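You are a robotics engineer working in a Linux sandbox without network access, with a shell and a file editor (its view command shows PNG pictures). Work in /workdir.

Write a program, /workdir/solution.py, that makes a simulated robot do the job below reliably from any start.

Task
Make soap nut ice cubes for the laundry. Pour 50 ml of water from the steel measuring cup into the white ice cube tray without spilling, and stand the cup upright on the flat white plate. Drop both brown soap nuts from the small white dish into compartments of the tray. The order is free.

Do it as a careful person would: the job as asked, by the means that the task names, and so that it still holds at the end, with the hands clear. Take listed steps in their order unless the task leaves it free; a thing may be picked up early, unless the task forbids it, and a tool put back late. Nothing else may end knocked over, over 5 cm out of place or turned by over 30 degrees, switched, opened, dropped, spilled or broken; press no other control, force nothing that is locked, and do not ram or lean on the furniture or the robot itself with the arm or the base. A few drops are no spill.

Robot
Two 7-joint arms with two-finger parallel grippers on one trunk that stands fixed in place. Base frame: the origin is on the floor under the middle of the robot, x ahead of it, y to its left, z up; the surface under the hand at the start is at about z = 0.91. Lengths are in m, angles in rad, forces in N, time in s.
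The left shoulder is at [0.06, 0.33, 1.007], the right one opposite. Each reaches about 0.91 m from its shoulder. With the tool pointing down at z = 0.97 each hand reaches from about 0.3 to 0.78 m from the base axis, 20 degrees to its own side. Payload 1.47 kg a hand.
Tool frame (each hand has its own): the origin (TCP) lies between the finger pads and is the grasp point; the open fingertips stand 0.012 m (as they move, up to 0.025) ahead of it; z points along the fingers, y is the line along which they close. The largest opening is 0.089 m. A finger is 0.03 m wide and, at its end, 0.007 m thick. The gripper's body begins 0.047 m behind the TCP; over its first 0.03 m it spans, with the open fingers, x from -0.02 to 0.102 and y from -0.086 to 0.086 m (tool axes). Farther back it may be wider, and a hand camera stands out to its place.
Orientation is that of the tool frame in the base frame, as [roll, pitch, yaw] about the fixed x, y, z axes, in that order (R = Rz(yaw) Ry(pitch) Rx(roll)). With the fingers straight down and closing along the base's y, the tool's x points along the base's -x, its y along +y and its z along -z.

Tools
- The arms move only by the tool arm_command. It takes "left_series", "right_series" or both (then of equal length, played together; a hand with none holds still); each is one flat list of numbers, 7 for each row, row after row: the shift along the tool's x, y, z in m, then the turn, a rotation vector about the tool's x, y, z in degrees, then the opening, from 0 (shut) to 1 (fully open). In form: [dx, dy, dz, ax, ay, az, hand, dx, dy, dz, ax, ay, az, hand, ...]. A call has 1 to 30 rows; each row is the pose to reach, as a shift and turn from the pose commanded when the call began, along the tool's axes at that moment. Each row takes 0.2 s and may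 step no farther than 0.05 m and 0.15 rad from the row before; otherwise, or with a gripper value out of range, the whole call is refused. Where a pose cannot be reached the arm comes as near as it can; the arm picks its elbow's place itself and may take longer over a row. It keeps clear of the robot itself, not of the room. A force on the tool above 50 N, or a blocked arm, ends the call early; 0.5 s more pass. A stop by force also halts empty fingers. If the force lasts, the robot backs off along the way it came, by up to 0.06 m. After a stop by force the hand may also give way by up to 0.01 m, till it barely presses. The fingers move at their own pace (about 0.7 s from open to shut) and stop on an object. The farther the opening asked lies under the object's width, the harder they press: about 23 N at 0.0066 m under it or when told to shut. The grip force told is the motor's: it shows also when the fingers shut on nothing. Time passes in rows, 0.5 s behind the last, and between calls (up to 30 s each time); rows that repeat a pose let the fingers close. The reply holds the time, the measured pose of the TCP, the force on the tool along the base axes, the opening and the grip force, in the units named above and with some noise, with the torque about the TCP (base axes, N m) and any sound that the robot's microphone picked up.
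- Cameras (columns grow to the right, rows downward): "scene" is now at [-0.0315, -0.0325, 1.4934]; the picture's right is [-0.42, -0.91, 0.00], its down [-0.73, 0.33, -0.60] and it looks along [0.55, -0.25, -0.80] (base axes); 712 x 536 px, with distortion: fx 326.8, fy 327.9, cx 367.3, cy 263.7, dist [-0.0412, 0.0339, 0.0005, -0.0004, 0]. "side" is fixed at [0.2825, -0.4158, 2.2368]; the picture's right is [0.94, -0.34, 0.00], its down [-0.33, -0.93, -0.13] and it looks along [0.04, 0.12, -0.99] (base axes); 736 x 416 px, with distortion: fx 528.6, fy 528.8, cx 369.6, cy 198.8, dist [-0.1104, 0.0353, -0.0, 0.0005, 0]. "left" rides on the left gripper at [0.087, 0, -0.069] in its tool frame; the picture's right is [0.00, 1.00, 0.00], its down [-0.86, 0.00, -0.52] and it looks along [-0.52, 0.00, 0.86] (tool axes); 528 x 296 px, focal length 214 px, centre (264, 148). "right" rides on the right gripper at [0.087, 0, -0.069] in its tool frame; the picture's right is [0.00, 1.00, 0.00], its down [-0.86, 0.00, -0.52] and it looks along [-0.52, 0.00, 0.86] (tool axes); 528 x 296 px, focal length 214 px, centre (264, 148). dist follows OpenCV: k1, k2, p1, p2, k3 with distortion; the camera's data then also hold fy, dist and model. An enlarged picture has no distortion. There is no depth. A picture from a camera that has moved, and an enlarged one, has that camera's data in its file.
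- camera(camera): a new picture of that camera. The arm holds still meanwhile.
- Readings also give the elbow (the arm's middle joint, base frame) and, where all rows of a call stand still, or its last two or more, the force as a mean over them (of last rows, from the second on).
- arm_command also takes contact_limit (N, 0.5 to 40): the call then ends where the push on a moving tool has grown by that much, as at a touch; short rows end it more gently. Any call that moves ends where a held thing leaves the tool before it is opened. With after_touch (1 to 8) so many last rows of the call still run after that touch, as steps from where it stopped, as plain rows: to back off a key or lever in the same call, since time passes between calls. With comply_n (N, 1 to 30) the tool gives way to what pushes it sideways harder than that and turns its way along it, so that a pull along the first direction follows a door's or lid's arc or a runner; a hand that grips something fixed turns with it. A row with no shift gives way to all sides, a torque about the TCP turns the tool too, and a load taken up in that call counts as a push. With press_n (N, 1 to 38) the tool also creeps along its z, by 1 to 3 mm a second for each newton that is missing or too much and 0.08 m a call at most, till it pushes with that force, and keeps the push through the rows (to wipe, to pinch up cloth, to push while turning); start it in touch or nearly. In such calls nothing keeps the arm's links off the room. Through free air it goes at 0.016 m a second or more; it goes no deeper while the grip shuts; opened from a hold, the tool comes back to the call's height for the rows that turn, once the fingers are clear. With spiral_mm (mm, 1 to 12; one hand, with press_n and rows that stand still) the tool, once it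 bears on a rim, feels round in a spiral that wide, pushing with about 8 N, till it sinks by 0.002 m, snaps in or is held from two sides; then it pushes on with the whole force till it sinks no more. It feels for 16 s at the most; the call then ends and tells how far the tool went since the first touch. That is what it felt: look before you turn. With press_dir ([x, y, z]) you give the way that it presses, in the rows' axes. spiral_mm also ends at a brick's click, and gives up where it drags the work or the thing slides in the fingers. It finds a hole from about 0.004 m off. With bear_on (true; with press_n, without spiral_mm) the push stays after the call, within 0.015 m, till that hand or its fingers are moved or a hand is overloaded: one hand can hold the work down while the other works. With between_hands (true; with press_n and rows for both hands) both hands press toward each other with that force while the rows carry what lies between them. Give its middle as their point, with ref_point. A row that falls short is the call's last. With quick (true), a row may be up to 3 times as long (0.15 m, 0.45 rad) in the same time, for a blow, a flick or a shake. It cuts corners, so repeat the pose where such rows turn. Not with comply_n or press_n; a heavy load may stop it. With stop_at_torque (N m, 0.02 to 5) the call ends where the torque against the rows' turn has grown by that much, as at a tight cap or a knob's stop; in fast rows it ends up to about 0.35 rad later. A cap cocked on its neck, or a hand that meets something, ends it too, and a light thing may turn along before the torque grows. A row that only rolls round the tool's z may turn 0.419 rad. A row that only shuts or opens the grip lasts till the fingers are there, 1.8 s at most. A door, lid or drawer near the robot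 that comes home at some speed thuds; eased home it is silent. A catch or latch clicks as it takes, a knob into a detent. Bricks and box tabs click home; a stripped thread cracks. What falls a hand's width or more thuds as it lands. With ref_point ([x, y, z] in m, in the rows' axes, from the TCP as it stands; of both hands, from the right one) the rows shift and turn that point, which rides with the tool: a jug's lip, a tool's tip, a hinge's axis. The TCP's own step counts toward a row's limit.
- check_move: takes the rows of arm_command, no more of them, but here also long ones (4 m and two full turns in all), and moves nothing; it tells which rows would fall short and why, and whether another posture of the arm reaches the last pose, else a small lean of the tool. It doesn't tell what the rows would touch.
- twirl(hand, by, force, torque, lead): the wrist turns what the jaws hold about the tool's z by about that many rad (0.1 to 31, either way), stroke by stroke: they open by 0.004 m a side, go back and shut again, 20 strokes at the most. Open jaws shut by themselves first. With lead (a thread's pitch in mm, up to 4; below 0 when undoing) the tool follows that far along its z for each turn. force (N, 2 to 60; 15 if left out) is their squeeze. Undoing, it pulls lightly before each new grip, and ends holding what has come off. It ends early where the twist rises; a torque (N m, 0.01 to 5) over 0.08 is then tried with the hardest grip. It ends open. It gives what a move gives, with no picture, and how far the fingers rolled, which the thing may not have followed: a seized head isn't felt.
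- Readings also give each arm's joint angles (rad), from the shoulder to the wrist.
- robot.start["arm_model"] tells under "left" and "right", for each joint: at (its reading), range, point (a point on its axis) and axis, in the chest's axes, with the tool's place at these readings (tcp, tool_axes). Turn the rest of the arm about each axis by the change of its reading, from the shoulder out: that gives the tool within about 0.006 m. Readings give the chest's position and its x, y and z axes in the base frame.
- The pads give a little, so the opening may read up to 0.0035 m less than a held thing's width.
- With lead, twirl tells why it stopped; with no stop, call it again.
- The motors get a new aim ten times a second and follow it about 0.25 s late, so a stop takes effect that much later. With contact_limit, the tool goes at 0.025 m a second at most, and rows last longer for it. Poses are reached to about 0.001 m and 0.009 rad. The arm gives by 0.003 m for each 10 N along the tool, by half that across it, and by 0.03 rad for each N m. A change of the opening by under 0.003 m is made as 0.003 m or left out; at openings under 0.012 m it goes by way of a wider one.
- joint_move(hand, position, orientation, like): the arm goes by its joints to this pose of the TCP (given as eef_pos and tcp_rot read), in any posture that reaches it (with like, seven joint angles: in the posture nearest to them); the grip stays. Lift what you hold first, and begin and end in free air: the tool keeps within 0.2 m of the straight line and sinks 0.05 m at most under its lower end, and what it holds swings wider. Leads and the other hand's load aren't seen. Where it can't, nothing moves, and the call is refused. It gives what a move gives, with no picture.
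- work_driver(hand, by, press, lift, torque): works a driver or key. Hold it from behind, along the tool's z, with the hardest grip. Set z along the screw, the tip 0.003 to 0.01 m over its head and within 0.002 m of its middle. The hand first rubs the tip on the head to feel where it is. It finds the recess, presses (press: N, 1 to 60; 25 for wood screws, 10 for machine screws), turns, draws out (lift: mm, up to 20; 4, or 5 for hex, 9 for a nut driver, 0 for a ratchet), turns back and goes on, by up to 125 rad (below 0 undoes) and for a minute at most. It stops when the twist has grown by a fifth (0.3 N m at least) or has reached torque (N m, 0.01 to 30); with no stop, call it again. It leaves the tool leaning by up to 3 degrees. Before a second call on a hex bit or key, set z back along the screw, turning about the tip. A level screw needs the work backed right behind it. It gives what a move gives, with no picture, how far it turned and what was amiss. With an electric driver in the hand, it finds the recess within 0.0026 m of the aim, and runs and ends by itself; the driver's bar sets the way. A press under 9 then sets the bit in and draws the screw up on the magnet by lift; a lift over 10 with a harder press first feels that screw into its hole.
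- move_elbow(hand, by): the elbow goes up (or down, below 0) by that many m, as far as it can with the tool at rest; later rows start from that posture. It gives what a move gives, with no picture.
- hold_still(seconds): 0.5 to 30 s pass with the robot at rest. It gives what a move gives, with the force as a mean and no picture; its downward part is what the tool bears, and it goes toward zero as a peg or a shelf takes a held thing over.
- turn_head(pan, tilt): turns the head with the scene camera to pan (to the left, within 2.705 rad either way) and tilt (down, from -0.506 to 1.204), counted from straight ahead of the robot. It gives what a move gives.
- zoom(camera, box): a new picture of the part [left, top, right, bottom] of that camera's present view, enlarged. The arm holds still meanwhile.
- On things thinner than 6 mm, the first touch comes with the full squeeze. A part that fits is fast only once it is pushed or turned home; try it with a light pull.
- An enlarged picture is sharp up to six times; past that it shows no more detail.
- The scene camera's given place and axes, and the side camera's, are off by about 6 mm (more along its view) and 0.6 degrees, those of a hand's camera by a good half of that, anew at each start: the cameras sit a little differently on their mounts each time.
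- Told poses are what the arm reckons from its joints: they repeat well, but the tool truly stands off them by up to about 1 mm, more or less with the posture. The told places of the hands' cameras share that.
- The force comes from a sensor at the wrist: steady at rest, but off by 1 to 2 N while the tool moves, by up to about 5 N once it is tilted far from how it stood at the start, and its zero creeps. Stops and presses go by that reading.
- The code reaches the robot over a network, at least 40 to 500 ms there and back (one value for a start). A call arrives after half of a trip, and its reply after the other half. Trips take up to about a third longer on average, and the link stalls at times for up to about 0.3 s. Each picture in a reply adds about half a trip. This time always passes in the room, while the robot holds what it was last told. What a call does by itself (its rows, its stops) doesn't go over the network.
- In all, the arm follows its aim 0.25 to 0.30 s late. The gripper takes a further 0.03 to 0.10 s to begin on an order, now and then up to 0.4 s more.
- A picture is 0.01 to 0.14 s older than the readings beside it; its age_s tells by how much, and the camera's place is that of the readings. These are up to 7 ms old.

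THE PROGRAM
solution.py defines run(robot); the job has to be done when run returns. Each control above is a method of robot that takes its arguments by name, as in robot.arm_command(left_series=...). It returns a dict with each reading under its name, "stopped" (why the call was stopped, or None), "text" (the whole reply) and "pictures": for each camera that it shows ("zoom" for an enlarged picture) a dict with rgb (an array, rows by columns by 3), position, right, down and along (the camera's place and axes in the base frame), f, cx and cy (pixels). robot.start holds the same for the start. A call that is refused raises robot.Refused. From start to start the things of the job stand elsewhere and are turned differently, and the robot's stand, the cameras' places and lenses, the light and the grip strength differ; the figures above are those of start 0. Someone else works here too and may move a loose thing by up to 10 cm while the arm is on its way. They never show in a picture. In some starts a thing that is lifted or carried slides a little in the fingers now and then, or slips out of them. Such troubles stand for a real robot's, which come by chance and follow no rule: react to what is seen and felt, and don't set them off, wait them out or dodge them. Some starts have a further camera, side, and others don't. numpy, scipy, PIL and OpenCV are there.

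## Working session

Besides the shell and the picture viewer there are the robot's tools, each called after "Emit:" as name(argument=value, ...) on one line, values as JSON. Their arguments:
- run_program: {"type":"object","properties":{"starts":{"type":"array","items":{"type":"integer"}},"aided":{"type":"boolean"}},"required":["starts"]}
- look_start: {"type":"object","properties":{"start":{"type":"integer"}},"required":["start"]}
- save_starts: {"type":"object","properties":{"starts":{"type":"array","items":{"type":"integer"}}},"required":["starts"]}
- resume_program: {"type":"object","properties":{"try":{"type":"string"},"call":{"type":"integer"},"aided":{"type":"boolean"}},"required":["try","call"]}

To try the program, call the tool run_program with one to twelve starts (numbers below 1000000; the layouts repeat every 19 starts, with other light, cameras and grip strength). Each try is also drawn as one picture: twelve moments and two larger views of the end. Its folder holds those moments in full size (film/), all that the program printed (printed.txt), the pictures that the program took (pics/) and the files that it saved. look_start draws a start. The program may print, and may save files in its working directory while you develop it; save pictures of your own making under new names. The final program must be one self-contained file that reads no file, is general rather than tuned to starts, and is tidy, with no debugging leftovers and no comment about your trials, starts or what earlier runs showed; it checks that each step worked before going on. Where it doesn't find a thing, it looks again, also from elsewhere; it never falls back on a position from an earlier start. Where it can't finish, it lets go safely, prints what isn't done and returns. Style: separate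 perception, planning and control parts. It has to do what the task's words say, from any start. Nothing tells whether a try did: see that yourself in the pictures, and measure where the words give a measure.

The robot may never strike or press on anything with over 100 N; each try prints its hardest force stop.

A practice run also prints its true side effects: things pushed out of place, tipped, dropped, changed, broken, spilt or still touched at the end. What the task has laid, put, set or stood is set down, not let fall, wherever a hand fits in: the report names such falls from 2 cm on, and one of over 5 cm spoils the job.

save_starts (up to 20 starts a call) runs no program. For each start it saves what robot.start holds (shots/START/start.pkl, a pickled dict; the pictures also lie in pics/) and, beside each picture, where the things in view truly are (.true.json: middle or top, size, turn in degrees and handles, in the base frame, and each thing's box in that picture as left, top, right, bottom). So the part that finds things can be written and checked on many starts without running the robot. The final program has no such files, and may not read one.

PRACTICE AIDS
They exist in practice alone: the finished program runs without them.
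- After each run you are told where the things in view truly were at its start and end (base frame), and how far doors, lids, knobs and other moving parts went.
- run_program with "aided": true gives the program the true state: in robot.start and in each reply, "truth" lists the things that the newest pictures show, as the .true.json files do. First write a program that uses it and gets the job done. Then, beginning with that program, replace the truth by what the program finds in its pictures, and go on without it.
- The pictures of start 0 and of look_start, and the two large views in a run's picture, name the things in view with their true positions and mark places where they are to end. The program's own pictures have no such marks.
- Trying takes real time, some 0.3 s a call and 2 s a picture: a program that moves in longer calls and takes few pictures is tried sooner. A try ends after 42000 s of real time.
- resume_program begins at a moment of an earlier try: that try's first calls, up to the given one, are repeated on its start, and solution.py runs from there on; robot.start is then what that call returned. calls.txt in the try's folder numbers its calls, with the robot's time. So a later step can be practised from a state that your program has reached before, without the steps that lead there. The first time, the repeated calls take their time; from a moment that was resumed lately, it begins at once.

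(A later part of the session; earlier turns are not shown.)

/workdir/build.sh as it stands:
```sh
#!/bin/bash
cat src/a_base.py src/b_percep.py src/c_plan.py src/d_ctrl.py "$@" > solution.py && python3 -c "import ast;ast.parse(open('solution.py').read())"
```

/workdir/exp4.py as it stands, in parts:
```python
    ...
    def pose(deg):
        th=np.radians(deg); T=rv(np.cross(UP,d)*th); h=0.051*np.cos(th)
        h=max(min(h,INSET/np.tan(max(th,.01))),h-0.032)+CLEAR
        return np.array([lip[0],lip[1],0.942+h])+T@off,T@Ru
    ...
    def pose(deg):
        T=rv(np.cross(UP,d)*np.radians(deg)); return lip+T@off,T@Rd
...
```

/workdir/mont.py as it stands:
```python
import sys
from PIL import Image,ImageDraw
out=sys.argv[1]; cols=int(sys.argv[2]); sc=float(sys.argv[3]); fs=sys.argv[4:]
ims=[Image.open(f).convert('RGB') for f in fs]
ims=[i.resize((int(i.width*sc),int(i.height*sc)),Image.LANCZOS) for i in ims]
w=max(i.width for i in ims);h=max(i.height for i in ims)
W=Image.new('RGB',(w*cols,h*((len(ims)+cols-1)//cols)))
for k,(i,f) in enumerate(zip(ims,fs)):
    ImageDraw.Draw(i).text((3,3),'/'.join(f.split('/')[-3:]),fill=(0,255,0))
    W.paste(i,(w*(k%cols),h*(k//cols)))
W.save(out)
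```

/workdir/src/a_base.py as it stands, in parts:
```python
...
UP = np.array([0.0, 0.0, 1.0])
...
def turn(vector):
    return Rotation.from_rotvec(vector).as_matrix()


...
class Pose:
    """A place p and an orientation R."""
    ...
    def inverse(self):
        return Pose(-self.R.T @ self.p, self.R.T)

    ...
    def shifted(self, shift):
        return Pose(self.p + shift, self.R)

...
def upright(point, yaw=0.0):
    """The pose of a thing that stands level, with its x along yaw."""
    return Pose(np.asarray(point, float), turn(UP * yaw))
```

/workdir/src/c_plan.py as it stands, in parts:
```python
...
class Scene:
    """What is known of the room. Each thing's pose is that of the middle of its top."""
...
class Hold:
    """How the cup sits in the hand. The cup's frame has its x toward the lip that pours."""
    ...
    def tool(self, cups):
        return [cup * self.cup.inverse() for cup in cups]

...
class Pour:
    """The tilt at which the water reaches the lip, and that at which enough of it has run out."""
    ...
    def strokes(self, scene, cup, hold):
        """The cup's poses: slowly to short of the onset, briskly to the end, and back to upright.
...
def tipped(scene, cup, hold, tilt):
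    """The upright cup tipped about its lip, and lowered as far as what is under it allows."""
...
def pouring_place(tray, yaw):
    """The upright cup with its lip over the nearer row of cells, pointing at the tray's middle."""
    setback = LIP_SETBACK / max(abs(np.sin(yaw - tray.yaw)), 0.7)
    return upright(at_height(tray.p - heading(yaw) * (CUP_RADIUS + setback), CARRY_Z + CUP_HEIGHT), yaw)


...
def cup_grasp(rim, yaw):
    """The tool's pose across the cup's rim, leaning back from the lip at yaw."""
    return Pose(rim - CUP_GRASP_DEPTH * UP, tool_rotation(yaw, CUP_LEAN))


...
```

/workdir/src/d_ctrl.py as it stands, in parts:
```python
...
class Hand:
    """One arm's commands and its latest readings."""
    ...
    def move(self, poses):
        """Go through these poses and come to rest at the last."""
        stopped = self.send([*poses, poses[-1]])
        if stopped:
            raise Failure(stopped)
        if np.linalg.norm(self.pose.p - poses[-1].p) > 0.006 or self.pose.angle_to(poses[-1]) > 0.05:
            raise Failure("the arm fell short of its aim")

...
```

Emit:
run_program(starts=[1026,1027,1028,1029,1030,1032,1033,1034,1036,1038,1041,1042])

```text
start 1026: the program ran to its end; ended at 170 s after 97 calls; force stops 0; side effects: none; picture: runs/025_start1026/film.png
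truly, at the start (base frame, m): measuring cup middle [0.321, -0.5, 0.936], turned -70.0 degrees; ice cube tray middle [0.35, -0.2, 0.926], turned -90.0 degrees; side plate middle [0.555, -0.285, 0.92], turned -90.0 degrees; soap nut middle [0.475, -0.112, 0.923], turned -115.0 degrees; soap nut middle [0.518, -0.125, 0.924], turned 156.0 degrees; whipping disc middle [0.497, 0.007, 0.942], turned to -0.0 degrees (shut 0.0, open 360.0); soap nut dish middle [0.486, -0.104, 0.925], turned -89.0 degrees; blender foot middle [0.574, 0.007, 0.941], turned -90.0 degrees; kitchen scale tare button middle [0.5, -0.529, 0.929], slid to -0.0 (shut 0.0, open 0.002); kitchen scale middle [0.59, -0.48, 0.919], turned -94.0 degrees
truly, at the end (base frame, m): measuring cup middle [0.514, -0.278, 0.942], turned 170.0 degrees; ice cube tray middle [0.35, -0.2, 0.926], turned -90.0 degrees; side plate middle [0.555, -0.285, 0.92], turned -90.0 degrees; soap nut middle [0.373, -0.127, 0.922], turned 80.0 degrees; soap nut middle [0.339, -0.123, 0.923], turned -134.0 degrees; measuring jug middle [0.745, -0.26, 0.982], turned 110.0 degrees; soap nut dish middle [0.486, -0.104, 0.925], turned -89.0 degrees; kitchen scale middle [0.59, -0.48, 0.919], turned -94.0 degrees; blender cord middle [0.773, -0.119, 0.926]; kitchen scale tare button middle [0.5, -0.529, 0.929], slid to -0.0 (shut 0.0, open 0.002); blender foot middle [0.574, 0.007, 0.941], turned -90.0 degrees; whipping disc middle [0.497, 0.007, 0.942], turned to -0.0 degrees (shut 0.0, open 360.0); kettle lid middle [0.825, -0.456, 1.125], turned to -0.0 degrees (shut 0.0, open 82.0); kitchen roll middle [0.895, -0.27, 1.025], turned -90.0 degrees; kettle switch middle [0.752, -0.538, 0.948], turned to 0.0 degrees (shut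 0.0, open 14.0); kettle middle [0.834, -0.483, 1.024], turned -70.0 degrees
truly, parts that move: whipping disc turns from 0 (shut) to 360 (open) degrees: -0 at the start, -0 to -0 on the way, -0 at the end; kitchen scale tare button slides from 0 (shut) to 2 (open) mm: -0 at the start, -0 to -0 on the way, -0 at the end; kettle lid turns from 0 (shut) to 82 (open) degrees: -0 at the start, -0 to -0 on the way, -0 at the end; blender high speed button slides from 0 (shut) to 3 (open) mm: -0 at the start, -0 to -0 on the way, -0 at the end; kettle switch turns from 0 (shut) to 14 (open) degrees: 0 at the start, 0 to 0 on the way, 0 at the end
Soap nuts in the tray: 2. Water poured: about 52 ml.

start 1027: the program ran to its end; ended at 418 s after 313 calls; force stops 0; side effects: spilled 43 ml or g; something was spilt; picture: runs/025_start1027/film.png
truly, at the start (base frame, m): measuring cup middle [0.345, -0.51, 0.936], turned 174.0 degrees; ice cube tray middle [0.312, -0.244, 0.926], turned -98.0 degrees; side plate middle [0.555, -0.285, 0.92], turned -90.0 degrees; soap nut middle [0.473, -0.108, 0.923], turned -99.0 degrees; soap nut middle [0.518, -0.125, 0.924], turned 156.0 degrees; whipping disc middle [0.497, 0.007, 0.942], turned to -0.0 degrees (shut 0.0, open 360.0); soap nut dish middle [0.486, -0.104, 0.925], turned -89.0 degrees; blender foot middle [0.574, 0.007, 0.941], turned -90.0 degrees; kitchen scale tare button middle [0.5, -0.529, 0.929], slid to -0.0 (shut 0.0, open 0.002)
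truly, at the end (base frame, m): measuring cup middle [0.526, -0.26, 0.942], turned 143.0 degrees; ice cube tray middle [0.316, -0.242, 0.926], turned -97.0 degrees; side plate middle [0.555, -0.285, 0.92], turned -90.0 degrees; soap nut middle [0.352, -0.183, 0.923], turned -37.0 degrees; soap nut middle [0.334, -0.178, 0.92], turned 26.0 degrees; soap nut dish middle [0.486, -0.105, 0.925], turned -89.0 degrees; measuring jug middle [0.745, -0.26, 0.982], turned 110.0 degrees; whipping disc middle [0.497, 0.007, 0.942], turned to -0.0 degrees (shut 0.0, open 360.0); kitchen scale middle [0.59, -0.48, 0.919], turned -94.0 degrees; blender foot middle [0.574, 0.007, 0.941], turned -90.0 degrees; kitchen scale tare button middle [0.5, -0.529, 0.929], slid to -0.0 (shut 0.0, open 0.002); glass bowl middle [0.635, 0.25, 0.97], turned -90.0 degrees; paper towel middle [0.605, 0.584, 0.914], its own corners [[0.485, 0.684, 0.91], [0.497, 0.473, 0.914], [0.722, 0.484, 0.911], [0.709, 0.703, 0.91]], 96% lying open
truly, parts that move: whipping disc turns from 0 (shut) to 360 (open) degrees: -0 at the start, -0 to -0 on the way, -0 at the end; kitchen scale tare button slides from 0 (shut) to 2 (open) mm: -0 at the start, -0 to -0 on the way, -0 at the end; kettle lid turns from 0 (shut) to 82 (open) degrees: -0 at the start, -0 to -0 on the way, -0 at the end; blender high speed button slides from 0 (shut) to 3 (open) mm: -0 at the start, -0 to -0 on the way, -0 at the end; blender low speed button slides from 0 (shut) to 3 (open) mm: -0 at the start, -0 to -0 on the way, -0 at the end; kettle switch turns from 0 (shut) to 14 (open) degrees: 0 at the start, 0 to 0 on the way, 0 at the end; jar cupboard door turns from 0 (shut) to 108 (open) degrees: 0 at the start, 0 to 0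 on the way, 0 at the end
Soap nuts in the tray: 1. Water poured: about 50 ml.
Not done: dropping both soap nuts into the tray (only 1 of 2 soap nuts are in the tray).

start 1028: the program ran to its end; ended at 129 s after 81 calls; force stops 0; side effects: none; picture: runs/025_start1028/film.png
truly, at the start (base frame, m): measuring cup middle [0.349, -0.546, 0.936], turned -128.0 degrees; ice cube tray middle [0.307, -0.258, 0.926], turned 86.0 degrees; side plate middle [0.555, -0.335, 0.92], turned -90.0 degrees; soap nut middle [0.474, -0.161, 0.923], turned -107.0 degrees; soap nut middle [0.517, -0.175, 0.924], turned 157.0 degrees; whipping disc middle [0.497, -0.043, 0.942], turned to -0.0 degrees (shut 0.0, open 360.0); soap nut dish middle [0.486, -0.154, 0.925], turned -89.0 degrees; blender foot middle [0.574, -0.043, 0.941], turned -90.0 degrees
truly, at the end (base frame, m): measuring cup middle [0.515, -0.328, 0.942], turned 170.0 degrees; ice cube tray middle [0.307, -0.258, 0.926], turned 86.0 degrees; side plate middle [0.555, -0.335, 0.92], turned -90.0 degrees; soap nut middle [0.338, -0.191, 0.922], turned -132.0 degrees; soap nut middle [0.3, -0.189, 0.922], turned -168.0 degrees; measuring jug middle [0.745, -0.31, 0.982], turned 110.0 degrees; kitchen scale middle [0.59, -0.53, 0.919], turned -94.0 degrees; soap nut dish middle [0.486, -0.155, 0.925], turned -89.0 degrees; kitchen scale tare button middle [0.5, -0.579, 0.929], slid to -0.0 (shut 0.0, open 0.002); blender cord middle [0.773, -0.169, 0.926]; kettle lid middle [0.825, -0.506, 1.125], turned to -0.0 degrees (shut 0.0, open 82.0); kettle switch middle [0.752, -0.588, 0.948], turned to 0.0 degrees (shut 0.0, open 14.0); blender foot middle [0.574, -0.043, 0.941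], turned -90.0 degrees; kettle middle [0.834, -0.533, 1.024], turned -70.0 degrees; whipping disc middle [0.497, -0.043, 0.942], turned to -0.0 degrees (shut 0.0, open 360.0); kettle base middle [0.824, -0.503, 0.921], turned -70.0 degrees
truly, parts that move: whipping disc turns from 0 (shut) to 360 (open) degrees: -0 at the start, -0 to -0 on the way, -0 at the end; kitchen scale tare button slides from 0 (shut) to 2 (open) mm: -0 at the start, -0 to -0 on the way, -0 at the end; blender high speed button slides from 0 (shut) to 3 (open) mm: -0 at the start, -0 to -0 on the way, -0 at the end; blender low speed button slides from 0 (shut) to 3 (open) mm: -0 at the start, -0 to -0 on the way, -0 at the end; kettle switch turns from 0 (shut) to 14 (open) degrees: 0 at the start, 0 to 0 on the way, 0 at the end; kettle lid turns from 0 (shut) to 82 (open) degrees: -0 at the start, -0 to -0 on the way, -0 at the end
Soap nuts in the tray: 2. Water poured: about 52 ml.

start 1029: the program ran to its end; ended at 177 s after 115 calls; force stops 0; side effects: none; picture: runs/025_start1029/film.png
truly, at the start (base frame, m): measuring cup middle [0.339, -0.554, 0.936], turned 16.0 degrees; ice cube tray middle [0.353, -0.219, 0.926], turned -82.0 degrees; side plate middle [0.605, -0.285, 0.92], turned -90.0 degrees; soap nut middle [0.525, -0.112, 0.923], turned -115.0 degrees; soap nut middle [0.568, -0.125, 0.924], turned 156.0 degrees; whipping disc middle [0.547, 0.007, 0.942], turned to -0.0 degrees (shut 0.0, open 360.0); soap nut dish middle [0.536, -0.104, 0.925], turned -89.0 degrees; kitchen scale tare button middle [0.55, -0.529, 0.929], slid to -0.0 (shut 0.0, open 0.002); blender foot middle [0.624, 0.007, 0.941], turned -90.0 degrees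; kitchen scale middle [0.64, -0.48, 0.919], turned -94.0 degrees
truly, at the end (base frame, m): measuring cup middle [0.612, -0.244, 0.942], turned 83.0 degrees; ice cube tray middle [0.353, -0.219, 0.926], turned -82.0 degrees; side plate middle [0.605, -0.285, 0.92], turned -90.0 degrees; soap nut middle [0.364, -0.149, 0.922], turned 66.0 degrees; soap nut middle [0.388, -0.288, 0.921], turned 155.0 degrees; measuring jug middle [0.795, -0.26, 0.982], turned 110.0 degrees; kitchen scale middle [0.64, -0.48, 0.919], turned -94.0 degrees; soap nut dish middle [0.536, -0.105, 0.925], turned -89.0 degrees; kitchen scale tare button middle [0.55, -0.529, 0.929], slid to -0.0 (shut 0.0, open 0.002); blender cord middle [0.823, -0.119, 0.926]; kettle lid middle [0.875, -0.456, 1.125], turned to -0.0 degrees (shut 0.0, open 82.0); kettle switch middle [0.802, -0.538, 0.948], turned to 0.0 degrees (shut 0.0, open 14.0); blender foot middle [0.624, 0.007, 0.941], turned -90.0 degrees; whipping disc middle [0.547, 0.007, 0.942], turned to -0.0 degrees (shut 0.0, open 360.0); kettle middle [0.884, -0.483, 1.024], turned -70.0 degrees; kettle base middle [0.874, -0.453, 0.921], turned -70.0 degrees
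truly, parts that move: whipping disc turns from 0 (shut) to 360 (open) degrees: -0 at the start, -0 to -0 on the way, -0 at the end; kitchen scale tare button slides from 0 (shut) to 2 (open) mm: -0 at the start, -0 to -0 on the way, -0 at the end; blender high speed button slides from 0 (shut) to 3 (open) mm: -0 at the start, -0 to -0 on the way, -0 at the end; blender low speed button slides from 0 (shut) to 3 (open) mm: -0 at the start, -0 to -0 on the way, -0 at the end; kettle switch turns from 0 (shut) to 14 (open) degrees: 0 at the start, 0 to 0 on the way, 0 at the end; kettle lid turns from 0 (shut) to 82 (open) degrees: -0 at the start, -0 to -0 on the way, -0 at the end
Soap nuts in the tray: 2. Water poured: about 51 ml.

start 1030: the program ran to its end; ended at 451 s after 321 calls; force stops 0; side effects: measuring cup tipped; spilled 84 ml or g; measuring cup was dropped, not set down; something was spilt; picture: runs/025_start1030/film.png
truly, at the start (base frame, m): measuring cup middle [0.432, -0.569, 0.936], turned 120.0 degrees; ice cube tray middle [0.362, -0.258, 0.926], turned -90.0 degrees; side plate middle [0.605, -0.335, 0.92], turned -90.0 degrees; soap nut middle [0.524, -0.161, 0.923], turned -107.0 degrees; soap nut middle [0.567, -0.175, 0.924], turned 157.0 degrees; whipping disc middle [0.547, -0.043, 0.942], turned to -0.0 degrees (shut 0.0, open 360.0); kitchen scale tare button middle [0.55, -0.579, 0.929], slid to -0.0 (shut 0.0, open 0.002); soap nut dish middle [0.536, -0.154, 0.925], turned -89.0 degrees; kitchen scale middle [0.64, -0.53, 0.919], turned -94.0 degrees; blender foot middle [0.624, -0.043, 0.941], turned -90.0 degrees
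truly, at the end (base frame, m): measuring cup middle [0.164, 0.382, 0.027], turned 17.0 degrees; ice cube tray middle [0.385, -0.257, 0.926], turned -90.0 degrees; side plate middle [0.605, -0.335, 0.92], turned -90.0 degrees; soap nut middle [0.413, -0.187, 0.922], turned -68.0 degrees; soap nut middle [0.372, -0.186, 0.922], turned 27.0 degrees; soap nut dish middle [0.536, -0.154, 0.925], turned -89.0 degrees; whipping disc middle [0.547, -0.043, 0.942], turned to -0.0 degrees (shut 0.0, open 360.0); blender foot middle [0.624, -0.043, 0.941], turned -90.0 degrees; measuring jug middle [0.795, -0.31, 0.982], turned 110.0 degrees; paper towel middle [0.655, 0.534, 0.914], its own corners [[0.535, 0.634, 0.91], [0.547, 0.423, 0.914], [0.772, 0.434, 0.911], [0.759, 0.653, 0.91]], 96% lying open
truly, parts that move: whipping disc turns from 0 (shut) to 360 (open) degrees: -0 at the start, -0 to -0 on the way, -0 at the end; kitchen scale tare button slides from 0 (shut) to 2 (open) mm: -0 at the start, -0 to -0 on the way, -0 at the end; kettle switch turns from 0 (shut) to 14 (open) degrees: 0 at the start, 0 to 0 on the way, 0 at the end; kettle lid turns from 0 (shut) to 82 (open) degrees: -0 at the start, -0 to -0 on the way, -0 at the end; blender high speed button slides from 0 (shut) to 3 (open) mm: -0 at the start, -0 to -0 on the way, -0 at the end; blender low speed button slides from 0 (shut) to 3 (open) mm: -0 at the start, -0 to -0 on the way, -0 at the end
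Soap nuts in the tray: 2. Water poured: about 50 ml.
Not done: pouring 50 ml and standing the cup on the plate (the cup can't be found standing upright, or its water can't be seen).

start 1032: the program ran to its end; ended at 129 s after 87 calls; force stops 0; side effects: none; picture: runs/025_start1032/film.png
truly, at the start (base frame, m): measuring cup middle [0.437, -0.528, 0.936], turned -7.0 degrees; ice cube tray middle [0.371, -0.211, 0.926], turned -89.0 degrees; side plate middle [0.655, -0.285, 0.92], turned -90.0 degrees; soap nut middle [0.574, -0.111, 0.923], turned -107.0 degrees; soap nut middle [0.617, -0.125, 0.924], turned 157.0 degrees; kitchen scale tare button middle [0.6, -0.529, 0.929], slid to -0.0 (shut 0.0, open 0.002); whipping disc middle [0.597, 0.007, 0.942], turned to -0.0 degrees (shut 0.0, open 360.0); soap nut dish middle [0.586, -0.104, 0.925], turned -89.0 degrees; kitchen scale middle [0.69, -0.48, 0.919], turned -94.0 degrees; blender foot middle [0.674, 0.007, 0.941], turned -90.0 degrees
truly, at the end (base frame, m): measuring cup middle [0.619, -0.269, 0.942], turned 155.0 degrees; ice cube tray middle [0.371, -0.211, 0.926], turned -89.0 degrees; side plate middle [0.655, -0.285, 0.92], turned -90.0 degrees; soap nut middle [0.395, -0.135, 0.923], turned 10.0 degrees; soap nut middle [0.347, -0.144, 0.92], turned -153.0 degrees; measuring jug middle [0.845, -0.26, 0.982], turned 110.0 degrees; soap nut dish middle [0.586, -0.104, 0.925], turned -89.0 degrees; kitchen scale middle [0.69, -0.48, 0.919], turned -94.0 degrees; blender cord middle [0.873, -0.119, 0.926]; kitchen scale tare button middle [0.6, -0.529, 0.929], slid to -0.0 (shut 0.0, open 0.002); blender foot middle [0.674, 0.007, 0.941], turned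 -90.0 degrees; whipping disc middle [0.597, 0.007, 0.942], turned to -0.0 degrees (shut 0.0, open 360.0); kettle lid middle [0.925, -0.456, 1.125], turned to -0.0 degrees (shut 0.0, open 82.0); kitchen roll middle [0.995, -0.27, 1.025], turned -90.0 degrees; kettle switch middle [0.852, -0.538, 0.948], turned to 0.0 degrees (shut 0.0, open 14.0); kettle middle [0.934, -0.483, 1.024], turned -70.0 degrees
truly, parts that move: kitchen scale tare button slides from 0 (shut) to 2 (open) mm: -0 at the start, -0 to -0 on the way, -0 at the end; whipping disc turns from 0 (shut) to 360 (open) degrees: -0 at the start, -0 to -0 on the way, -0 at the end; kettle switch turns from 0 (shut) to 14 (open) degrees: 0 at the start, 0 to 0 on the way, 0 at the end; kettle lid turns from 0 (shut) to 82 (open) degrees: -0 at the start, -0 to -0 on the way, -0 at the end
Soap nuts in the tray: 2. Water poured: about 53 ml.

start 1033: the program ran to its end; ended at 151 s after 100 calls; force stops 0; side effects: none; picture: runs/025_start1033/film.png
truly, at the start (base frame, m): measuring cup middle [0.396, -0.573, 0.936], turned 81.0 degrees; ice cube tray middle [0.311, -0.206, 0.926], turned -91.0 degrees; side plate middle [0.605, -0.335, 0.92], turned -90.0 degrees; soap nut middle [0.525, -0.162, 0.923], turned -115.0 degrees; soap nut middle [0.568, -0.175, 0.924], turned 156.0 degrees; whipping disc middle [0.547, -0.043, 0.942], turned to -0.0 degrees (shut 0.0, open 360.0); soap nut dish middle [0.536, -0.154, 0.925], turned -89.0 degrees; blender foot middle [0.624, -0.043, 0.941], turned -90.0 degrees; glass bowl middle [0.685, 0.2, 0.97], turned -90.0 degrees; white board middle [0.685, 0.2, 0.914], turned -88.0 degrees
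truly, at the end (base frame, m): measuring cup middle [0.563, -0.336, 0.942], turned 178.0 degrees; ice cube tray middle [0.311, -0.206, 0.926], turned -91.0 degrees; side plate middle [0.605, -0.335, 0.92], turned -90.0 degrees; soap nut middle [0.333, -0.132, 0.922], turned 29.0 degrees; soap nut middle [0.336, -0.273, 0.922], turned -151.0 degrees; measuring jug middle [0.795, -0.31, 0.982], turned 110.0 degrees; kitchen scale middle [0.64, -0.53, 0.919], turned -94.0 degrees; soap nut dish middle [0.537, -0.155, 0.925], turned -89.0 degrees; kitchen scale tare button middle [0.55, -0.579, 0.929], slid to -0.0 (shut 0.0, open 0.002); blender cord middle [0.823, -0.169, 0.926]; kettle lid middle [0.876, -0.506, 1.125], turned to -0.0 degrees (shut 0.0, open 82.0); kettle switch middle [0.802, -0.588, 0.948], turned to 0.0 degrees (shut 0.0, open 14.0); blender foot middle [0.624, -0.043, 0.941], turned -90.0 degrees; kettle middle [0.885, -0.533, 1.024], turned -70.0 degrees; kettle base middle [0.874, -0.503, 0.921], turned -70.0 degrees; whipping disc middle [0.547, -0.043, 0.942], turned to -0.0 degrees (shut 0.0, open 360.0)
truly, parts that move: whipping disc turns from 0 (shut) to 360 (open) degrees: -0 at the start, -0 to -0 on the way, -0 at the end; kitchen scale tare button slides from 0 (shut) to 2 (open) mm: -0 at the start, -0 to -0 on the way, -0 at the end; blender high speed button slides from 0 (shut) to 3 (open) mm: -0 at the start, -0 to -0 on the way, -0 at the end; blender low speed button slides from 0 (shut) to 3 (open) mm: -0 at the start, -0 to -0 on the way, -0 at the end; kettle switch turns from 0 (shut) to 14 (open) degrees: 0 at the start, 0 to 0 on the way, 0 at the end; kettle lid turns from 0 (shut) to 82 (open) degrees: -0 at the start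, -0 to -0 on the way, -0 at the end
Soap nuts in the tray: 2. Water poured: about 50 ml.

start 1034: the program ran to its end; ended at 205 s after 106 calls; force stops 0; side effects: none; picture: runs/025_start1034/film.png
truly, at the start (base frame, m): measuring cup middle [0.353, -0.511, 0.936], turned -41.0 degrees; ice cube tray middle [0.4, -0.25, 0.926], turned -90.0 degrees; side plate middle [0.605, -0.335, 0.92], turned -90.0 degrees; soap nut middle [0.525, -0.162, 0.923], turned -115.0 degrees; soap nut middle [0.568, -0.175, 0.924], turned 156.0 degrees; whipping disc middle [0.547, -0.043, 0.942], turned to -0.0 degrees (shut 0.0, open 360.0); soap nut dish middle [0.536, -0.154, 0.925], turned -89.0 degrees; blender foot middle [0.624, -0.043, 0.941], turned -90.0 degrees; kitchen scale tare button middle [0.55, -0.579, 0.929], slid to -0.0 (shut 0.0, open 0.002)
truly, at the end (base frame, m): measuring cup middle [0.565, -0.333, 0.942], turned 180.0 degrees; ice cube tray middle [0.4, -0.25, 0.926], turned -90.0 degrees; side plate middle [0.605, -0.335, 0.92], turned -90.0 degrees; soap nut middle [0.425, -0.182, 0.922], turned 7.0 degrees; soap nut middle [0.378, -0.179, 0.921], turned 127.0 degrees; measuring jug middle [0.795, -0.31, 0.982], turned 110.0 degrees; kitchen scale middle [0.64, -0.53, 0.919], turned -94.0 degrees; soap nut dish middle [0.536, -0.155, 0.925], turned -89.0 degrees; kitchen scale tare button middle [0.55, -0.579, 0.929], slid to -0.0 (shut 0.0, open 0.002); blender cord middle [0.823, -0.169, 0.926]; kettle switch middle [0.802, -0.588, 0.948], turned to 0.0 degrees (shut 0.0, open 14.0); blender foot middle [0.624, -0.043, 0.941], turned -90.0 degrees; kettle middle [0.885, -0.533, 1.024], turned -70.0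 degrees; kettle base middle [0.874, -0.503, 0.921], turned -70.0 degrees; whipping disc middle [0.547, -0.043, 0.942], turned to -0.0 degrees (shut 0.0, open 360.0); kitchen roll middle [0.945, -0.32, 1.025], turned -90.0 degrees
truly, parts that move: whipping disc turns from 0 (shut) to 360 (open) degrees: -0 at the start, -0 to -0 on the way, -0 at the end; kitchen scale tare button slides from 0 (shut) to 2 (open) mm: -0 at the start, -0 to -0 on the way, -0 at the end; blender high speed button slides from 0 (shut) to 3 (open) mm: -0 at the start, -0 to -0 on the way, -0 at the end; blender low speed button slides from 0 (shut) to 3 (open) mm: -0 at the start, -0 to -0 on the way, -0 at the end; kettle switch turns from 0 (shut) to 14 (open) degrees: 0 at the start, 0 to 0 on the way, 0 at the end; kettle lid turns from 0 (shut) to 82 (open) degrees: -0 at the start, -0 to -0 on the way, -0 at the end
Soap nuts in the tray: 2. Water poured: about 53 ml.

start 1036: the program ran to its end; ended at 187 s after 134 calls; force stops 0; side effects: none; picture: runs/025_start1036/film.png
truly, at the start (base frame, m): measuring cup middle [0.39, -0.589, 0.936], turned 142.0 degrees; ice cube tray middle [0.374, -0.208, 0.926], turned 97.0 degrees; side plate middle [0.655, -0.335, 0.92], turned -90.0 degrees; soap nut middle [0.575, -0.162, 0.923], turned -115.0 degrees; soap nut middle [0.618, -0.175, 0.924], turned 156.0 degrees; kitchen scale tare button middle [0.6, -0.579, 0.929], slid to -0.0 (shut 0.0, open 0.002); whipping disc middle [0.597, -0.043, 0.942], turned to -0.0 degrees (shut 0.0, open 360.0); soap nut dish middle [0.586, -0.154, 0.925], turned -89.0 degrees; kitchen scale middle [0.69, -0.53, 0.919], turned -94.0 degrees; blender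 foot middle [0.674, -0.043, 0.941], turned -90.0 degrees
truly, at the end (base frame, m): measuring cup middle [0.613, -0.341, 0.942], turned -172.0 degrees; ice cube tray middle [0.374, -0.208, 0.926], turned 97.0 degrees; side plate middle [0.655, -0.335, 0.92], turned -90.0 degrees; soap nut middle [0.386, -0.14, 0.922], turned -36.0 degrees; soap nut middle [0.403, -0.274, 0.922], turned -61.0 degrees; measuring jug middle [0.845, -0.31, 0.982], turned 110.0 degrees; soap nut dish middle [0.586, -0.154, 0.925], turned -89.0 degrees; kitchen scale middle [0.69, -0.53, 0.919], turned -94.0 degrees; blender cord middle [0.873, -0.169, 0.926]; kitchen scale tare button middle [0.6, -0.579, 0.929], slid to -0.0 (shut 0.0, open 0.002); blender foot middle [0.674, -0.043, 0.941], turned -90.0 degrees; whipping disc middle [0.597, -0.043, 0.942], turned to -0.0 degrees (shut 0.0, open 360.0); kettle lid middle [0.925, -0.506, 1.125], turned to -0.0 degrees (shut 0.0, open 82.0); kitchen roll middle [0.995, -0.32, 1.025], turned -90.0 degrees; kettle switch middle [0.852, -0.588, 0.948], turned to 0.0 degrees (shut 0.0, open 14.0); kettle middle [0.934, -0.533, 1.024], turned -70.0 degrees
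truly, parts that move: kitchen scale tare button slides from 0 (shut) to 2 (open) mm: -0 at the start, -0 to -0 on the way, -0 at the end; whipping disc turns from 0 (shut) to 360 (open) degrees: -0 at the start, -0 to -0 on the way, -0 at the end; kettle switch turns from 0 (shut) to 14 (open) degrees: 0 at the start, 0 to 0 on the way, 0 at the end; kettle lid turns from 0 (shut) to 82 (open) degrees: -0 at the start, -0 to -0 on the way, -0 at the end
Soap nuts in the tray: 2. Water poured: about 51 ml.

start 1038: the program ran to its end; ended at 186 s after 103 calls; force stops 0; side effects: none; picture: runs/025_start1038/film.png
truly, at the start (base frame, m): measuring cup middle [0.322, -0.444, 0.936], turned -107.0 degrees; ice cube tray middle [0.4, -0.15, 0.926], turned -90.0 degrees; side plate middle [0.605, -0.235, 0.92], turned -90.0 degrees; soap nut middle [0.525, -0.062, 0.923], turned -115.0 degrees; soap nut middle [0.568, -0.075, 0.924], turned 156.0 degrees; whipping disc middle [0.547, 0.057, 0.942], turned to -0.0 degrees (shut 0.0, open 360.0); soap nut dish middle [0.536, -0.054, 0.925], turned -89.0 degrees; blender foot middle [0.624, 0.057, 0.941], turned -90.0 degrees
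truly, at the end (base frame, m): measuring cup middle [0.568, -0.215, 0.942], turned 154.0 degrees; ice cube tray middle [0.4, -0.15, 0.926], turned -90.0 degrees; side plate middle [0.605, -0.235, 0.92], turned -90.0 degrees; soap nut middle [0.425, -0.079, 0.922], turned -68.0 degrees; soap nut middle [0.37, -0.075, 0.921], turned -42.0 degrees; measuring jug middle [0.795, -0.21, 0.982], turned 110.0 degrees; soap nut dish middle [0.538, -0.049, 0.925], turned -90.0 degrees; kitchen scale middle [0.64, -0.43, 0.919], turned -94.0 degrees; blender cord middle [0.824, -0.069, 0.926]; kitchen scale tare button middle [0.55, -0.479, 0.929], slid to -0.0 (shut 0.0, open 0.002); blender foot middle [0.624, 0.057, 0.941], turned -90.0 degrees; whipping disc middle [0.547, 0.057, 0.942], turned to -0.0 degrees (shut 0.0, open 360.0); kettle lid middle [0.876, -0.406, 1.125], turned to -0.0 degrees (shut 0.0, open 82.0); kitchen roll middle [0.945, -0.22, 1.025], turned -90.0 degrees; kettle switch middle [0.802, -0.488, 0.948], turned to 0.0 degrees (shut 0.0, open 14.0); kettle middle [0.885, -0.433, 1.024], turned -70.0 degrees
truly, parts that move: whipping disc turns from 0 (shut) to 360 (open) degrees: -0 at the start, -0 to -0 on the way, -0 at the end; kitchen scale tare button slides from 0 (shut) to 2 (open) mm: -0 at the start, -0 to -0 on the way, -0 at the end; blender high speed button slides from 0 (shut) to 3 (open) mm: -0 at the start, -0 to -0 on the way, -0 at the end; blender low speed button slides from 0 (shut) to 3 (open) mm: -0 at the start, -0 to -0 on the way, -0 at the end; kettle switch turns from 0 (shut) to 14 (open) degrees: 0 at the start, 0 to 0 on the way, 0 at the end; kettle lid turns from 0 (shut) to 82 (open) degrees: -0 at the start,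 -0 to -0 on the way, -0 at the end
Soap nuts in the tray: 2. Water poured: about 55 ml.

start 1041: the program ran to its end; ended at 133 s after 84 calls; force stops 0; side effects: none; picture: runs/025_start1041/film.png
truly, at the start (base frame, m): measuring cup middle [0.42, -0.437, 0.936], turned -129.0 degrees; ice cube tray middle [0.45, -0.2, 0.926], turned -90.0 degrees; side plate middle [0.655, -0.285, 0.92], turned -90.0 degrees; soap nut middle [0.575, -0.112, 0.923], turned -115.0 degrees; soap nut middle [0.618, -0.125, 0.924], turned 156.0 degrees; whipping disc middle [0.597, 0.007, 0.942], turned to -0.0 degrees (shut 0.0, open 360.0); kitchen scale tare button middle [0.6, -0.529, 0.929], slid to -0.0 (shut 0.0, open 0.002); soap nut dish middle [0.586, -0.104, 0.925], turned -89.0 degrees; kitchen scale middle [0.69, -0.48, 0.919], turned -94.0 degrees; blender foot middle [0.674, 0.007, 0.941], turned -90.0 degrees
truly, at the end (base frame, m): measuring cup middle [0.62, -0.267, 0.942], turned 157.0 degrees; ice cube tray middle [0.45, -0.2, 0.926], turned -90.0 degrees; side plate middle [0.655, -0.285, 0.92], turned -90.0 degrees; soap nut middle [0.476, -0.132, 0.921], turned -22.0 degrees; soap nut middle [0.426, -0.122, 0.922], turned -48.0 degrees; measuring jug middle [0.845, -0.26, 0.982], turned 110.0 degrees; kitchen scale middle [0.69, -0.48, 0.919], turned -94.0 degrees; soap nut dish middle [0.586, -0.104, 0.925], turned -89.0 degrees; kitchen scale tare button middle [0.6, -0.529, 0.929], slid to -0.0 (shut 0.0, open 0.002); blender cord middle [0.873, -0.119, 0.926]; kettle lid middle [0.926, -0.456, 1.125], turned to -0.0 degrees (shut 0.0, open 82.0); blender foot middle [0.674, 0.007, 0.941], turned -90.0 degrees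; kettle switch middle [0.852, -0.538, 0.948], turned to 0.0 degrees (shut 0.0, open 14.0); whipping disc middle [0.597, 0.007, 0.942], turned to -0.0 degrees (shut 0.0, open 360.0); kettle middle [0.935, -0.483, 1.024], turned -70.0 degrees; kettle base middle [0.924, -0.453, 0.921], turned -70.0 degrees
truly, parts that move: whipping disc turns from 0 (shut) to 360 (open) degrees: -0 at the start, -0 to -0 on the way, -0 at the end; kitchen scale tare button slides from 0 (shut) to 2 (open) mm: -0 at the start, -0 to -0 on the way, -0 at the end; blender high speed button slides from 0 (shut) to 3 (open) mm: -0 at the start, -0 to -0 on the way, -0 at the end; blender low speed button slides from 0 (shut) to 3 (open) mm: -0 at the start, -0 to -0 on the way, -0 at the end; kettle switch turns from 0 (shut) to 14 (open) degrees: 0 at the start, 0 to 0 on the way, 0 at the end; kettle lid turns from 0 (shut) to 82 (open) degrees: -0 at the start, -0 to -0 on the way, -0 at the end
Soap nuts in the tray: 2. Water poured: about 52 ml.

start 1042: the program ran to its end; ended at 177 s after 101 calls; force stops 0; side effects: none; picture: runs/025_start1042/film.png
truly, at the start (base frame, m): measuring cup middle [0.398, -0.55, 0.936], turned 172.0 degrees; ice cube tray middle [0.363, -0.232, 0.926], turned -82.0 degrees; side plate middle [0.605, -0.285, 0.92], turned -90.0 degrees; soap nut middle [0.525, -0.112, 0.923], turned -115.0 degrees; soap nut middle [0.568, -0.125, 0.924], turned 156.0 degrees; whipping disc middle [0.547, 0.007, 0.942], turned to -0.0 degrees (shut 0.0, open 360.0); soap nut dish middle [0.536, -0.104, 0.925], turned -89.0 degrees; kitchen scale tare button middle [0.55, -0.529, 0.929], slid to -0.0 (shut 0.0, open 0.002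); blender foot middle [0.624, 0.007, 0.941], turned -90.0 degrees
truly, at the end (base frame, m): measuring cup middle [0.565, -0.291, 0.942], turned -172.0 degrees; ice cube tray middle [0.363, -0.232, 0.926], turned -82.0 degrees; side plate middle [0.605, -0.285, 0.92], turned -90.0 degrees; soap nut middle [0.37, -0.154, 0.922], turned -10.0 degrees; soap nut middle [0.339, -0.169, 0.921], turned -43.0 degrees; measuring jug middle [0.795, -0.26, 0.982], turned 110.0 degrees; soap nut dish middle [0.536, -0.105, 0.925], turned -89.0 degrees; kitchen scale middle [0.64, -0.48, 0.919], turned -94.0 degrees; blender cord middle [0.823, -0.119, 0.926]; kitchen scale tare button middle [0.55, -0.529, 0.929], slid to -0.0 (shut 0.0, open 0.002); blender foot middle [0.624, 0.007, 0.941], turned -90.0 degrees; whipping disc middle [0.547, 0.007, 0.942], turned to -0.0 degrees (shut 0.0, open 360.0); kettle lid middle [0.875, -0.456, 1.125], turned to -0.0 degrees (shut 0.0, open 82.0); kitchen roll middle [0.945, -0.27, 1.025], turned -90.0 degrees; kettle switch middle [0.802, -0.538, 0.948], turned to 0.0 degrees (shut 0.0, open 14.0); kettle middle [0.884, -0.483, 1.024], turned -70.0 degrees
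truly, parts that move: whipping disc turns from 0 (shut) to 360 (open) degrees: -0 at the start, -0 to -0 on the way, -0 at the end; kitchen scale tare button slides from 0 (shut) to 2 (open) mm: -0 at the start, -0 to -0 on the way, -0 at the end; blender high speed button slides from 0 (shut) to 3 (open) mm: -0 at the start, -0 to -0 on the way, -0 at the end; kettle switch turns from 0 (shut) to 14 (open) degrees: 0 at the start, 0 to 0 on the way, 0 at the end; kettle lid turns from 0 (shut) to 82 (open) degrees: -0 at the start, -0 to -0 on the way, -0 at the end
Soap nuts in the tray: 2. Water poured: about 53 ml.
```

```bash
cd /workdir; cp solution.py sol_025.py
sed -n '/inspect_cup/,$p' runs/025_start1030/log.txt | grep -v "find_held\|measure_rim\|find_cup\|find_handle\|water_in" | cut -c1-120 | head -50; echo; head -42 runs/025_start1027/log.txt | cut -c1-150
```

```text
82.8 inspect_cup() 
82.8 next_pour() Pour(35.7,55.7)
86.0 cup_unmoved() True
89.5 feel((0.4095,-0.5266,0.9757|119)) 0.0006
grip 0.014 -> 0.0195 at (0.4092,-0.5264,0.9748|119)
grip 0.036 -> 0.0360 at (0.4093,-0.4733,0.9745|119)
96.3 slide_cup() 
100.4 inspect_cup() 
100.4 next_pour() Pour(36.0,56.1)
106.1 cup_unmoved() True
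110.0 feel((0.4526,-0.5518,0.9481|-61)) 0.0004
grip 0.000 -> 0.0775 at (0.4523,-0.5516,0.9479|-61)
112.8 check_hold() True
   sits [0.4, 0.6, 1.7] pitch -3.7 width 0.0772 water 93.6
112.8 take_cup(-1.0647) True
116.8 check_hold() True
   sits [0.9, 1.2, 2.8] pitch -7.4 width 0.0772 water 93.6
update tray True (0.3622,-0.2572,0.9420|90)
120.9 check_hold() True
   sits [0.7, 0.6, 1.8] pitch -7.3 width 0.0772 water 93.6
122.9 bring_cup_to_tray(Pour(36.0,56.1)) True
tip_cup RAISED Slipped stopped in row 7 (right hand): the held thing left the tool; the commanded pose is now the measur
update plate True (0.6061,-0.3336,0.9300|0)
check_hold RAISED Slipped the cup has left the fingers
stand_cup_on_plate RAISED Slipped the cup has left the fingers
grip 0.089 -> 0.0888 at (0.6029,-0.3347,0.9897|0)
138.5 let_go() 
inspect_cup RAISED Failure the cup can't be found standing upright, or its water can't be seen
pour_water RAISED Failure the cup can't be found standing upright, or its water can't be seen
grip 0.089 -> 0.0888 at (0.3802,-0.2805,1.1294|70)
289.3 let_go() 
inspect_cup RAISED Failure the cup can't be found standing upright, or its water can't be seen
pour_water RAISED Failure the cup can't be found standing upright, or its water can't be seen
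grip 0.089 -> 0.0888 at (0.3805,-0.2797,1.1301|70)
448.1 let_go() 

18.4 calibrate() [(0.0006,-0.0002,0.0028|-0),379]
18.4 find_wall() -0.6120
18.4 find_cup() [0.388, -0.516, 0.9617]
18.4 find_handle() [3.0194,0.8139]
18.4 survey() 
update tray True (0.3129,-0.2440,0.9420|82)
24.3 nuts_at_tray() [[],[]]
update dish True (0.4841,-0.1035,0.9400|0)
28.9 nuts_in_round() [[0.4732, -0.1081, 0.924],[0.5179, -0.1245, 0.924]]
update dish True (0.4874,-0.1042,0.9400|0)
30.8 nuts_in_round() [[0.4736, -0.1079, 0.924],[0.518, -0.1249, 0.924]]
33.6 feel((0.4736,-0.1079,0.9410|0)) 0.0007
grip 0.000 -> 0.0173 at (0.4739,-0.1074,0.9415|-0)
34.9 pick_nut([[0.4732, -0.1081, 0.924],[0.5179, -0.1245, 0.924]]) True
update tray True (0.3119,-0.2449,0.9420|82)
40.7 feel((0.3439,-0.1789,0.9700|-8)) 0.0008
grip 0.031 -> 0.0317 at (0.3432,-0.1787,0.9703|-8)
43.3 drop_nut() 
update tray True (0.3129,-0.2435,0.9420|82)
47.9 nuts_at_tray() [[],[]]
update dish True (0.4845,-0.1054,0.9400|0)
52.9 nuts_in_round() [[0.518, -0.1246, 0.924]]
update dish True (0.4873,-0.1055,0.9400|0)
54.9 nuts_in_round() [[0.5175, -0.1243, 0.924]]
58.3 feel((0.5175,-0.1243,0.9410|-30)) 0.0022
grip 0.000 -> 0.0156 at (0.5179,-0.1241,0.9443|-30)
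60.6 pick_nut([[0.518, -0.1246, 0.924]]) True
update tray True (0.3117,-0.2451,0.9420|82)
67.1 feel((0.3436,-0.1790,0.9700|-8)) 0.0004
grip 0.030 -> 0.0300 at (0.3439,-0.1789,0.9696|-8)
69.6 drop_nut() 
update tray True (0.3133,-0.2432,0.9420|82)
74.2 nuts_at_tray() [[[0.3449, -0.177, 0.942]],[]]
update dish True (0.4845,-0.1040,0.9400|0)
79.2 nuts_in_round() []
update plate True (0.5562,-0.2878,0.9300|0)
81.1 nuts_in_round() []
92.3 new_spot() [0.586, -0.394, 0.919]
99.8 feel((0.5860,-0.3940,0.9360|-75)) 0.0171
grip 0.038 -> 0.0384 at (0.5861,-0.3931,0.9540|-75)
103.2 pick_nut([[0.586, -0.394, 0.919]]) False
update tray True (0.3131,-0.2434,0.9420|82)
```

```bash
cd /workdir && grep -n "left the tool" -B7 -A2 runs/025_start1030/calls.txt | cut -c1-230 | head -30; ls runs/025_start1030/pics | grep png | sed -n '24,40p' | tr '\n' ' '; for s in 1026 1027 1028 1029 1032 1033 1034 1036 1038 1041 1042; do echo -n "$s: "; grep "sits" runs/025_start$s/log.txt | sed 's/.*\] pitch \([^ ]*\) width \([^ ]*\).*/\1/' | tr '\n' ' '; grep -c "RAISED" runs/025_start$s/log.txt; done
```

```text
082_zoom.png 085_right.png 086_zoom.png 089_right.png 095_zoom.png 097_zoom.png 100_right.png 101_zoom.png 109_right.png 113_right.png 114_zoom.png 115_zoom.png 118_right.png 119_zoom.png 120_zoom.png 122_right.png 127_right.png 1026: 0.0 0.4 0.1 -0.1 -3.2 0
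1027: 0.7 0.6 0.6 -3.9 -4.4 -4.7 3
1028: 0.7 0.8 0.9 0.3 0.1 0
1029: 0.1 0.7 0.1 -0.2 -0.2 0
1032: 0.4 0.6 0.7 -2.9 -3.3 -3.3 0
1033: 0.1 -0.3 -0.4 -0.6 -0.6 0
1034: 0.6 0.7 0.4 0.1 -0.3 1
1036: 0.3 0.1 0.7 0.6 0.4 0.3 -0.1 0
1038: 0.3 0.3 0.0 -0.1 -0.5 2
1041: 0.4 -2.8 -2.8 -3.2 -1.7 0
1042: 0.3 0.3 -0.0 -0.4 -0.5 0
```

```bash
cd /workdir && sed -n '68,82p' runs/025_start1030/calls.txt | cut -c1-200; grep -h "RAISED" runs/025_start103[48]/log.txt runs/025_start1027/log.txt | cut -c1-200; P=runs/025_start1030/pics; python3 mont.py v/a.png 3 0.85 $P/095_zoom.png $P/097_zoom.png $P/101_zoom.png $P/100_right.png $P/109_right.png runs/025_start1030/film/03*.png runs/025_start1030/film/04*.png
```

```text
68 100.4 s arm_command
69 100.5 s camera
70 100.7 s zoom
71 106.1 s arm_command
72 106.2 s camera
73 107.4 s arm_command
74 110.0 s arm_command
75 111.3 s arm_command
76 112.8 s arm_command
77 112.9 s zoom
78 116.8 s arm_command
79 116.9 s zoom
80 120.9 s arm_command
81 121.1 s camera
82 121.7 s zoom
drop_nut RAISED Slipped stopped in row 3 (right hand): the held thing left the tool; the commanded pose is now the measured one
inspect_cup RAISED Failure stopped in row 7 (right hand): the arm was blocked (forearm on something outside); the commanded pose is now the measured one
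pour_water RAISED Failure stopped in row 7 (right hand): the arm was blocked (forearm on something outside); the commanded pose is now the measured one
pick_nut RAISED Failure the hand can't get to where it is needed
move_nuts RAISED Failure the hand can't get to where it is needed
move_nuts RAISED Failure only 1 of 2 soap nuts are in the tray
```

View /workdir/v/a.png

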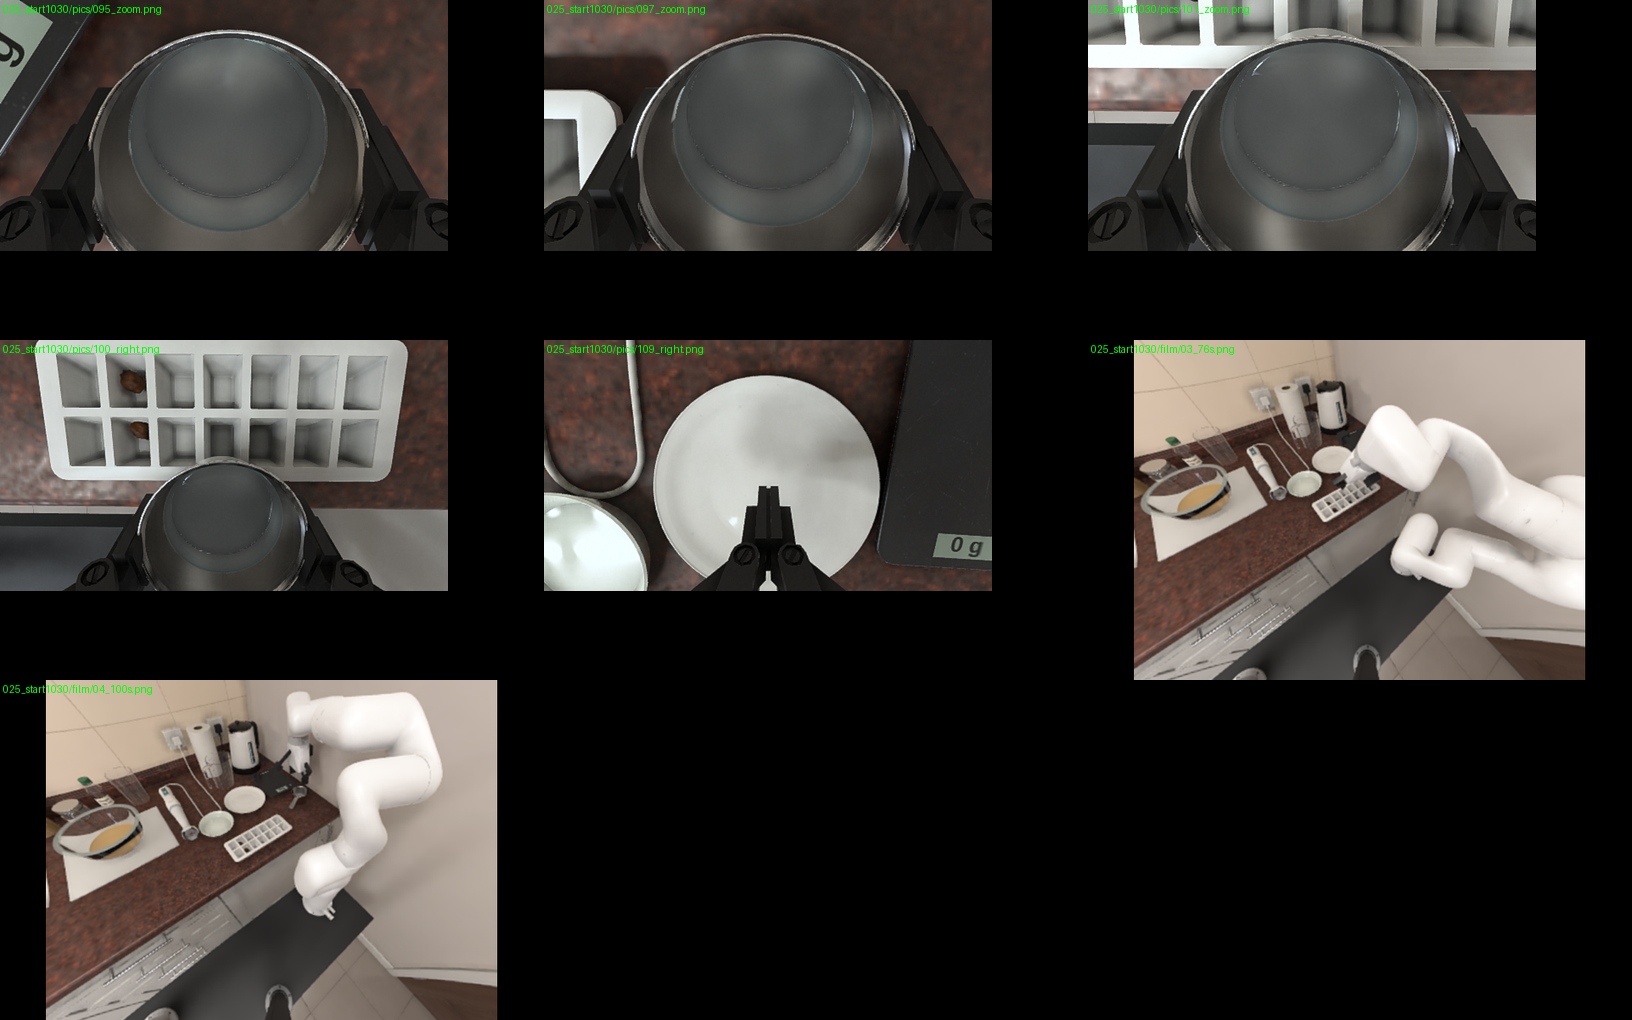

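```bash
cd /workdir && sed -n '83,88p' runs/025_start1030/calls.txt; cat > src/z_res2.py <<'E'


def run(robot):
    hand = Hand(robot, "right"); hand.opening = 0.0
    scene = Scene(-0.662, 0.72, upright([0.3622, -0.2572, 0.942], np.pi / 2))
    hold = Hold(cup_grasp(np.zeros(3), 0.0).inverse() * Pose(np.array([0.0007, 0.0006, 0.0018]), turn([0, np.radians(-7.3), 0])), np.pi)
    pour = Pour(np.radians(36.0), np.radians(56.1))
    place = pouring_place(scene.tray, 0.0)
    _, over, back = pour.strokes(scene, place, hold)
    print("start", hand.pose.p, (hand.pose * hold.cup).p, tipped(scene, place, hold, pour.onset - 0.24).p)
    try:
        hand.move(hold.tool([c.shifted(0.02 * UP) for c in over]))
        print("held", hand.width)
    except Failure as e:
        print(e, hand.width)
    robot.camera(camera="right"); robot.camera(camera="scene")
E
./build.sh src/z_res2.py
```

```text
83 122.9 s arm_command
84 125.4 s arm_command
85 127.5 s arm_command
86 130.4 s arm_command
87 134.7 s arm_command
88 134.8 s camera
```

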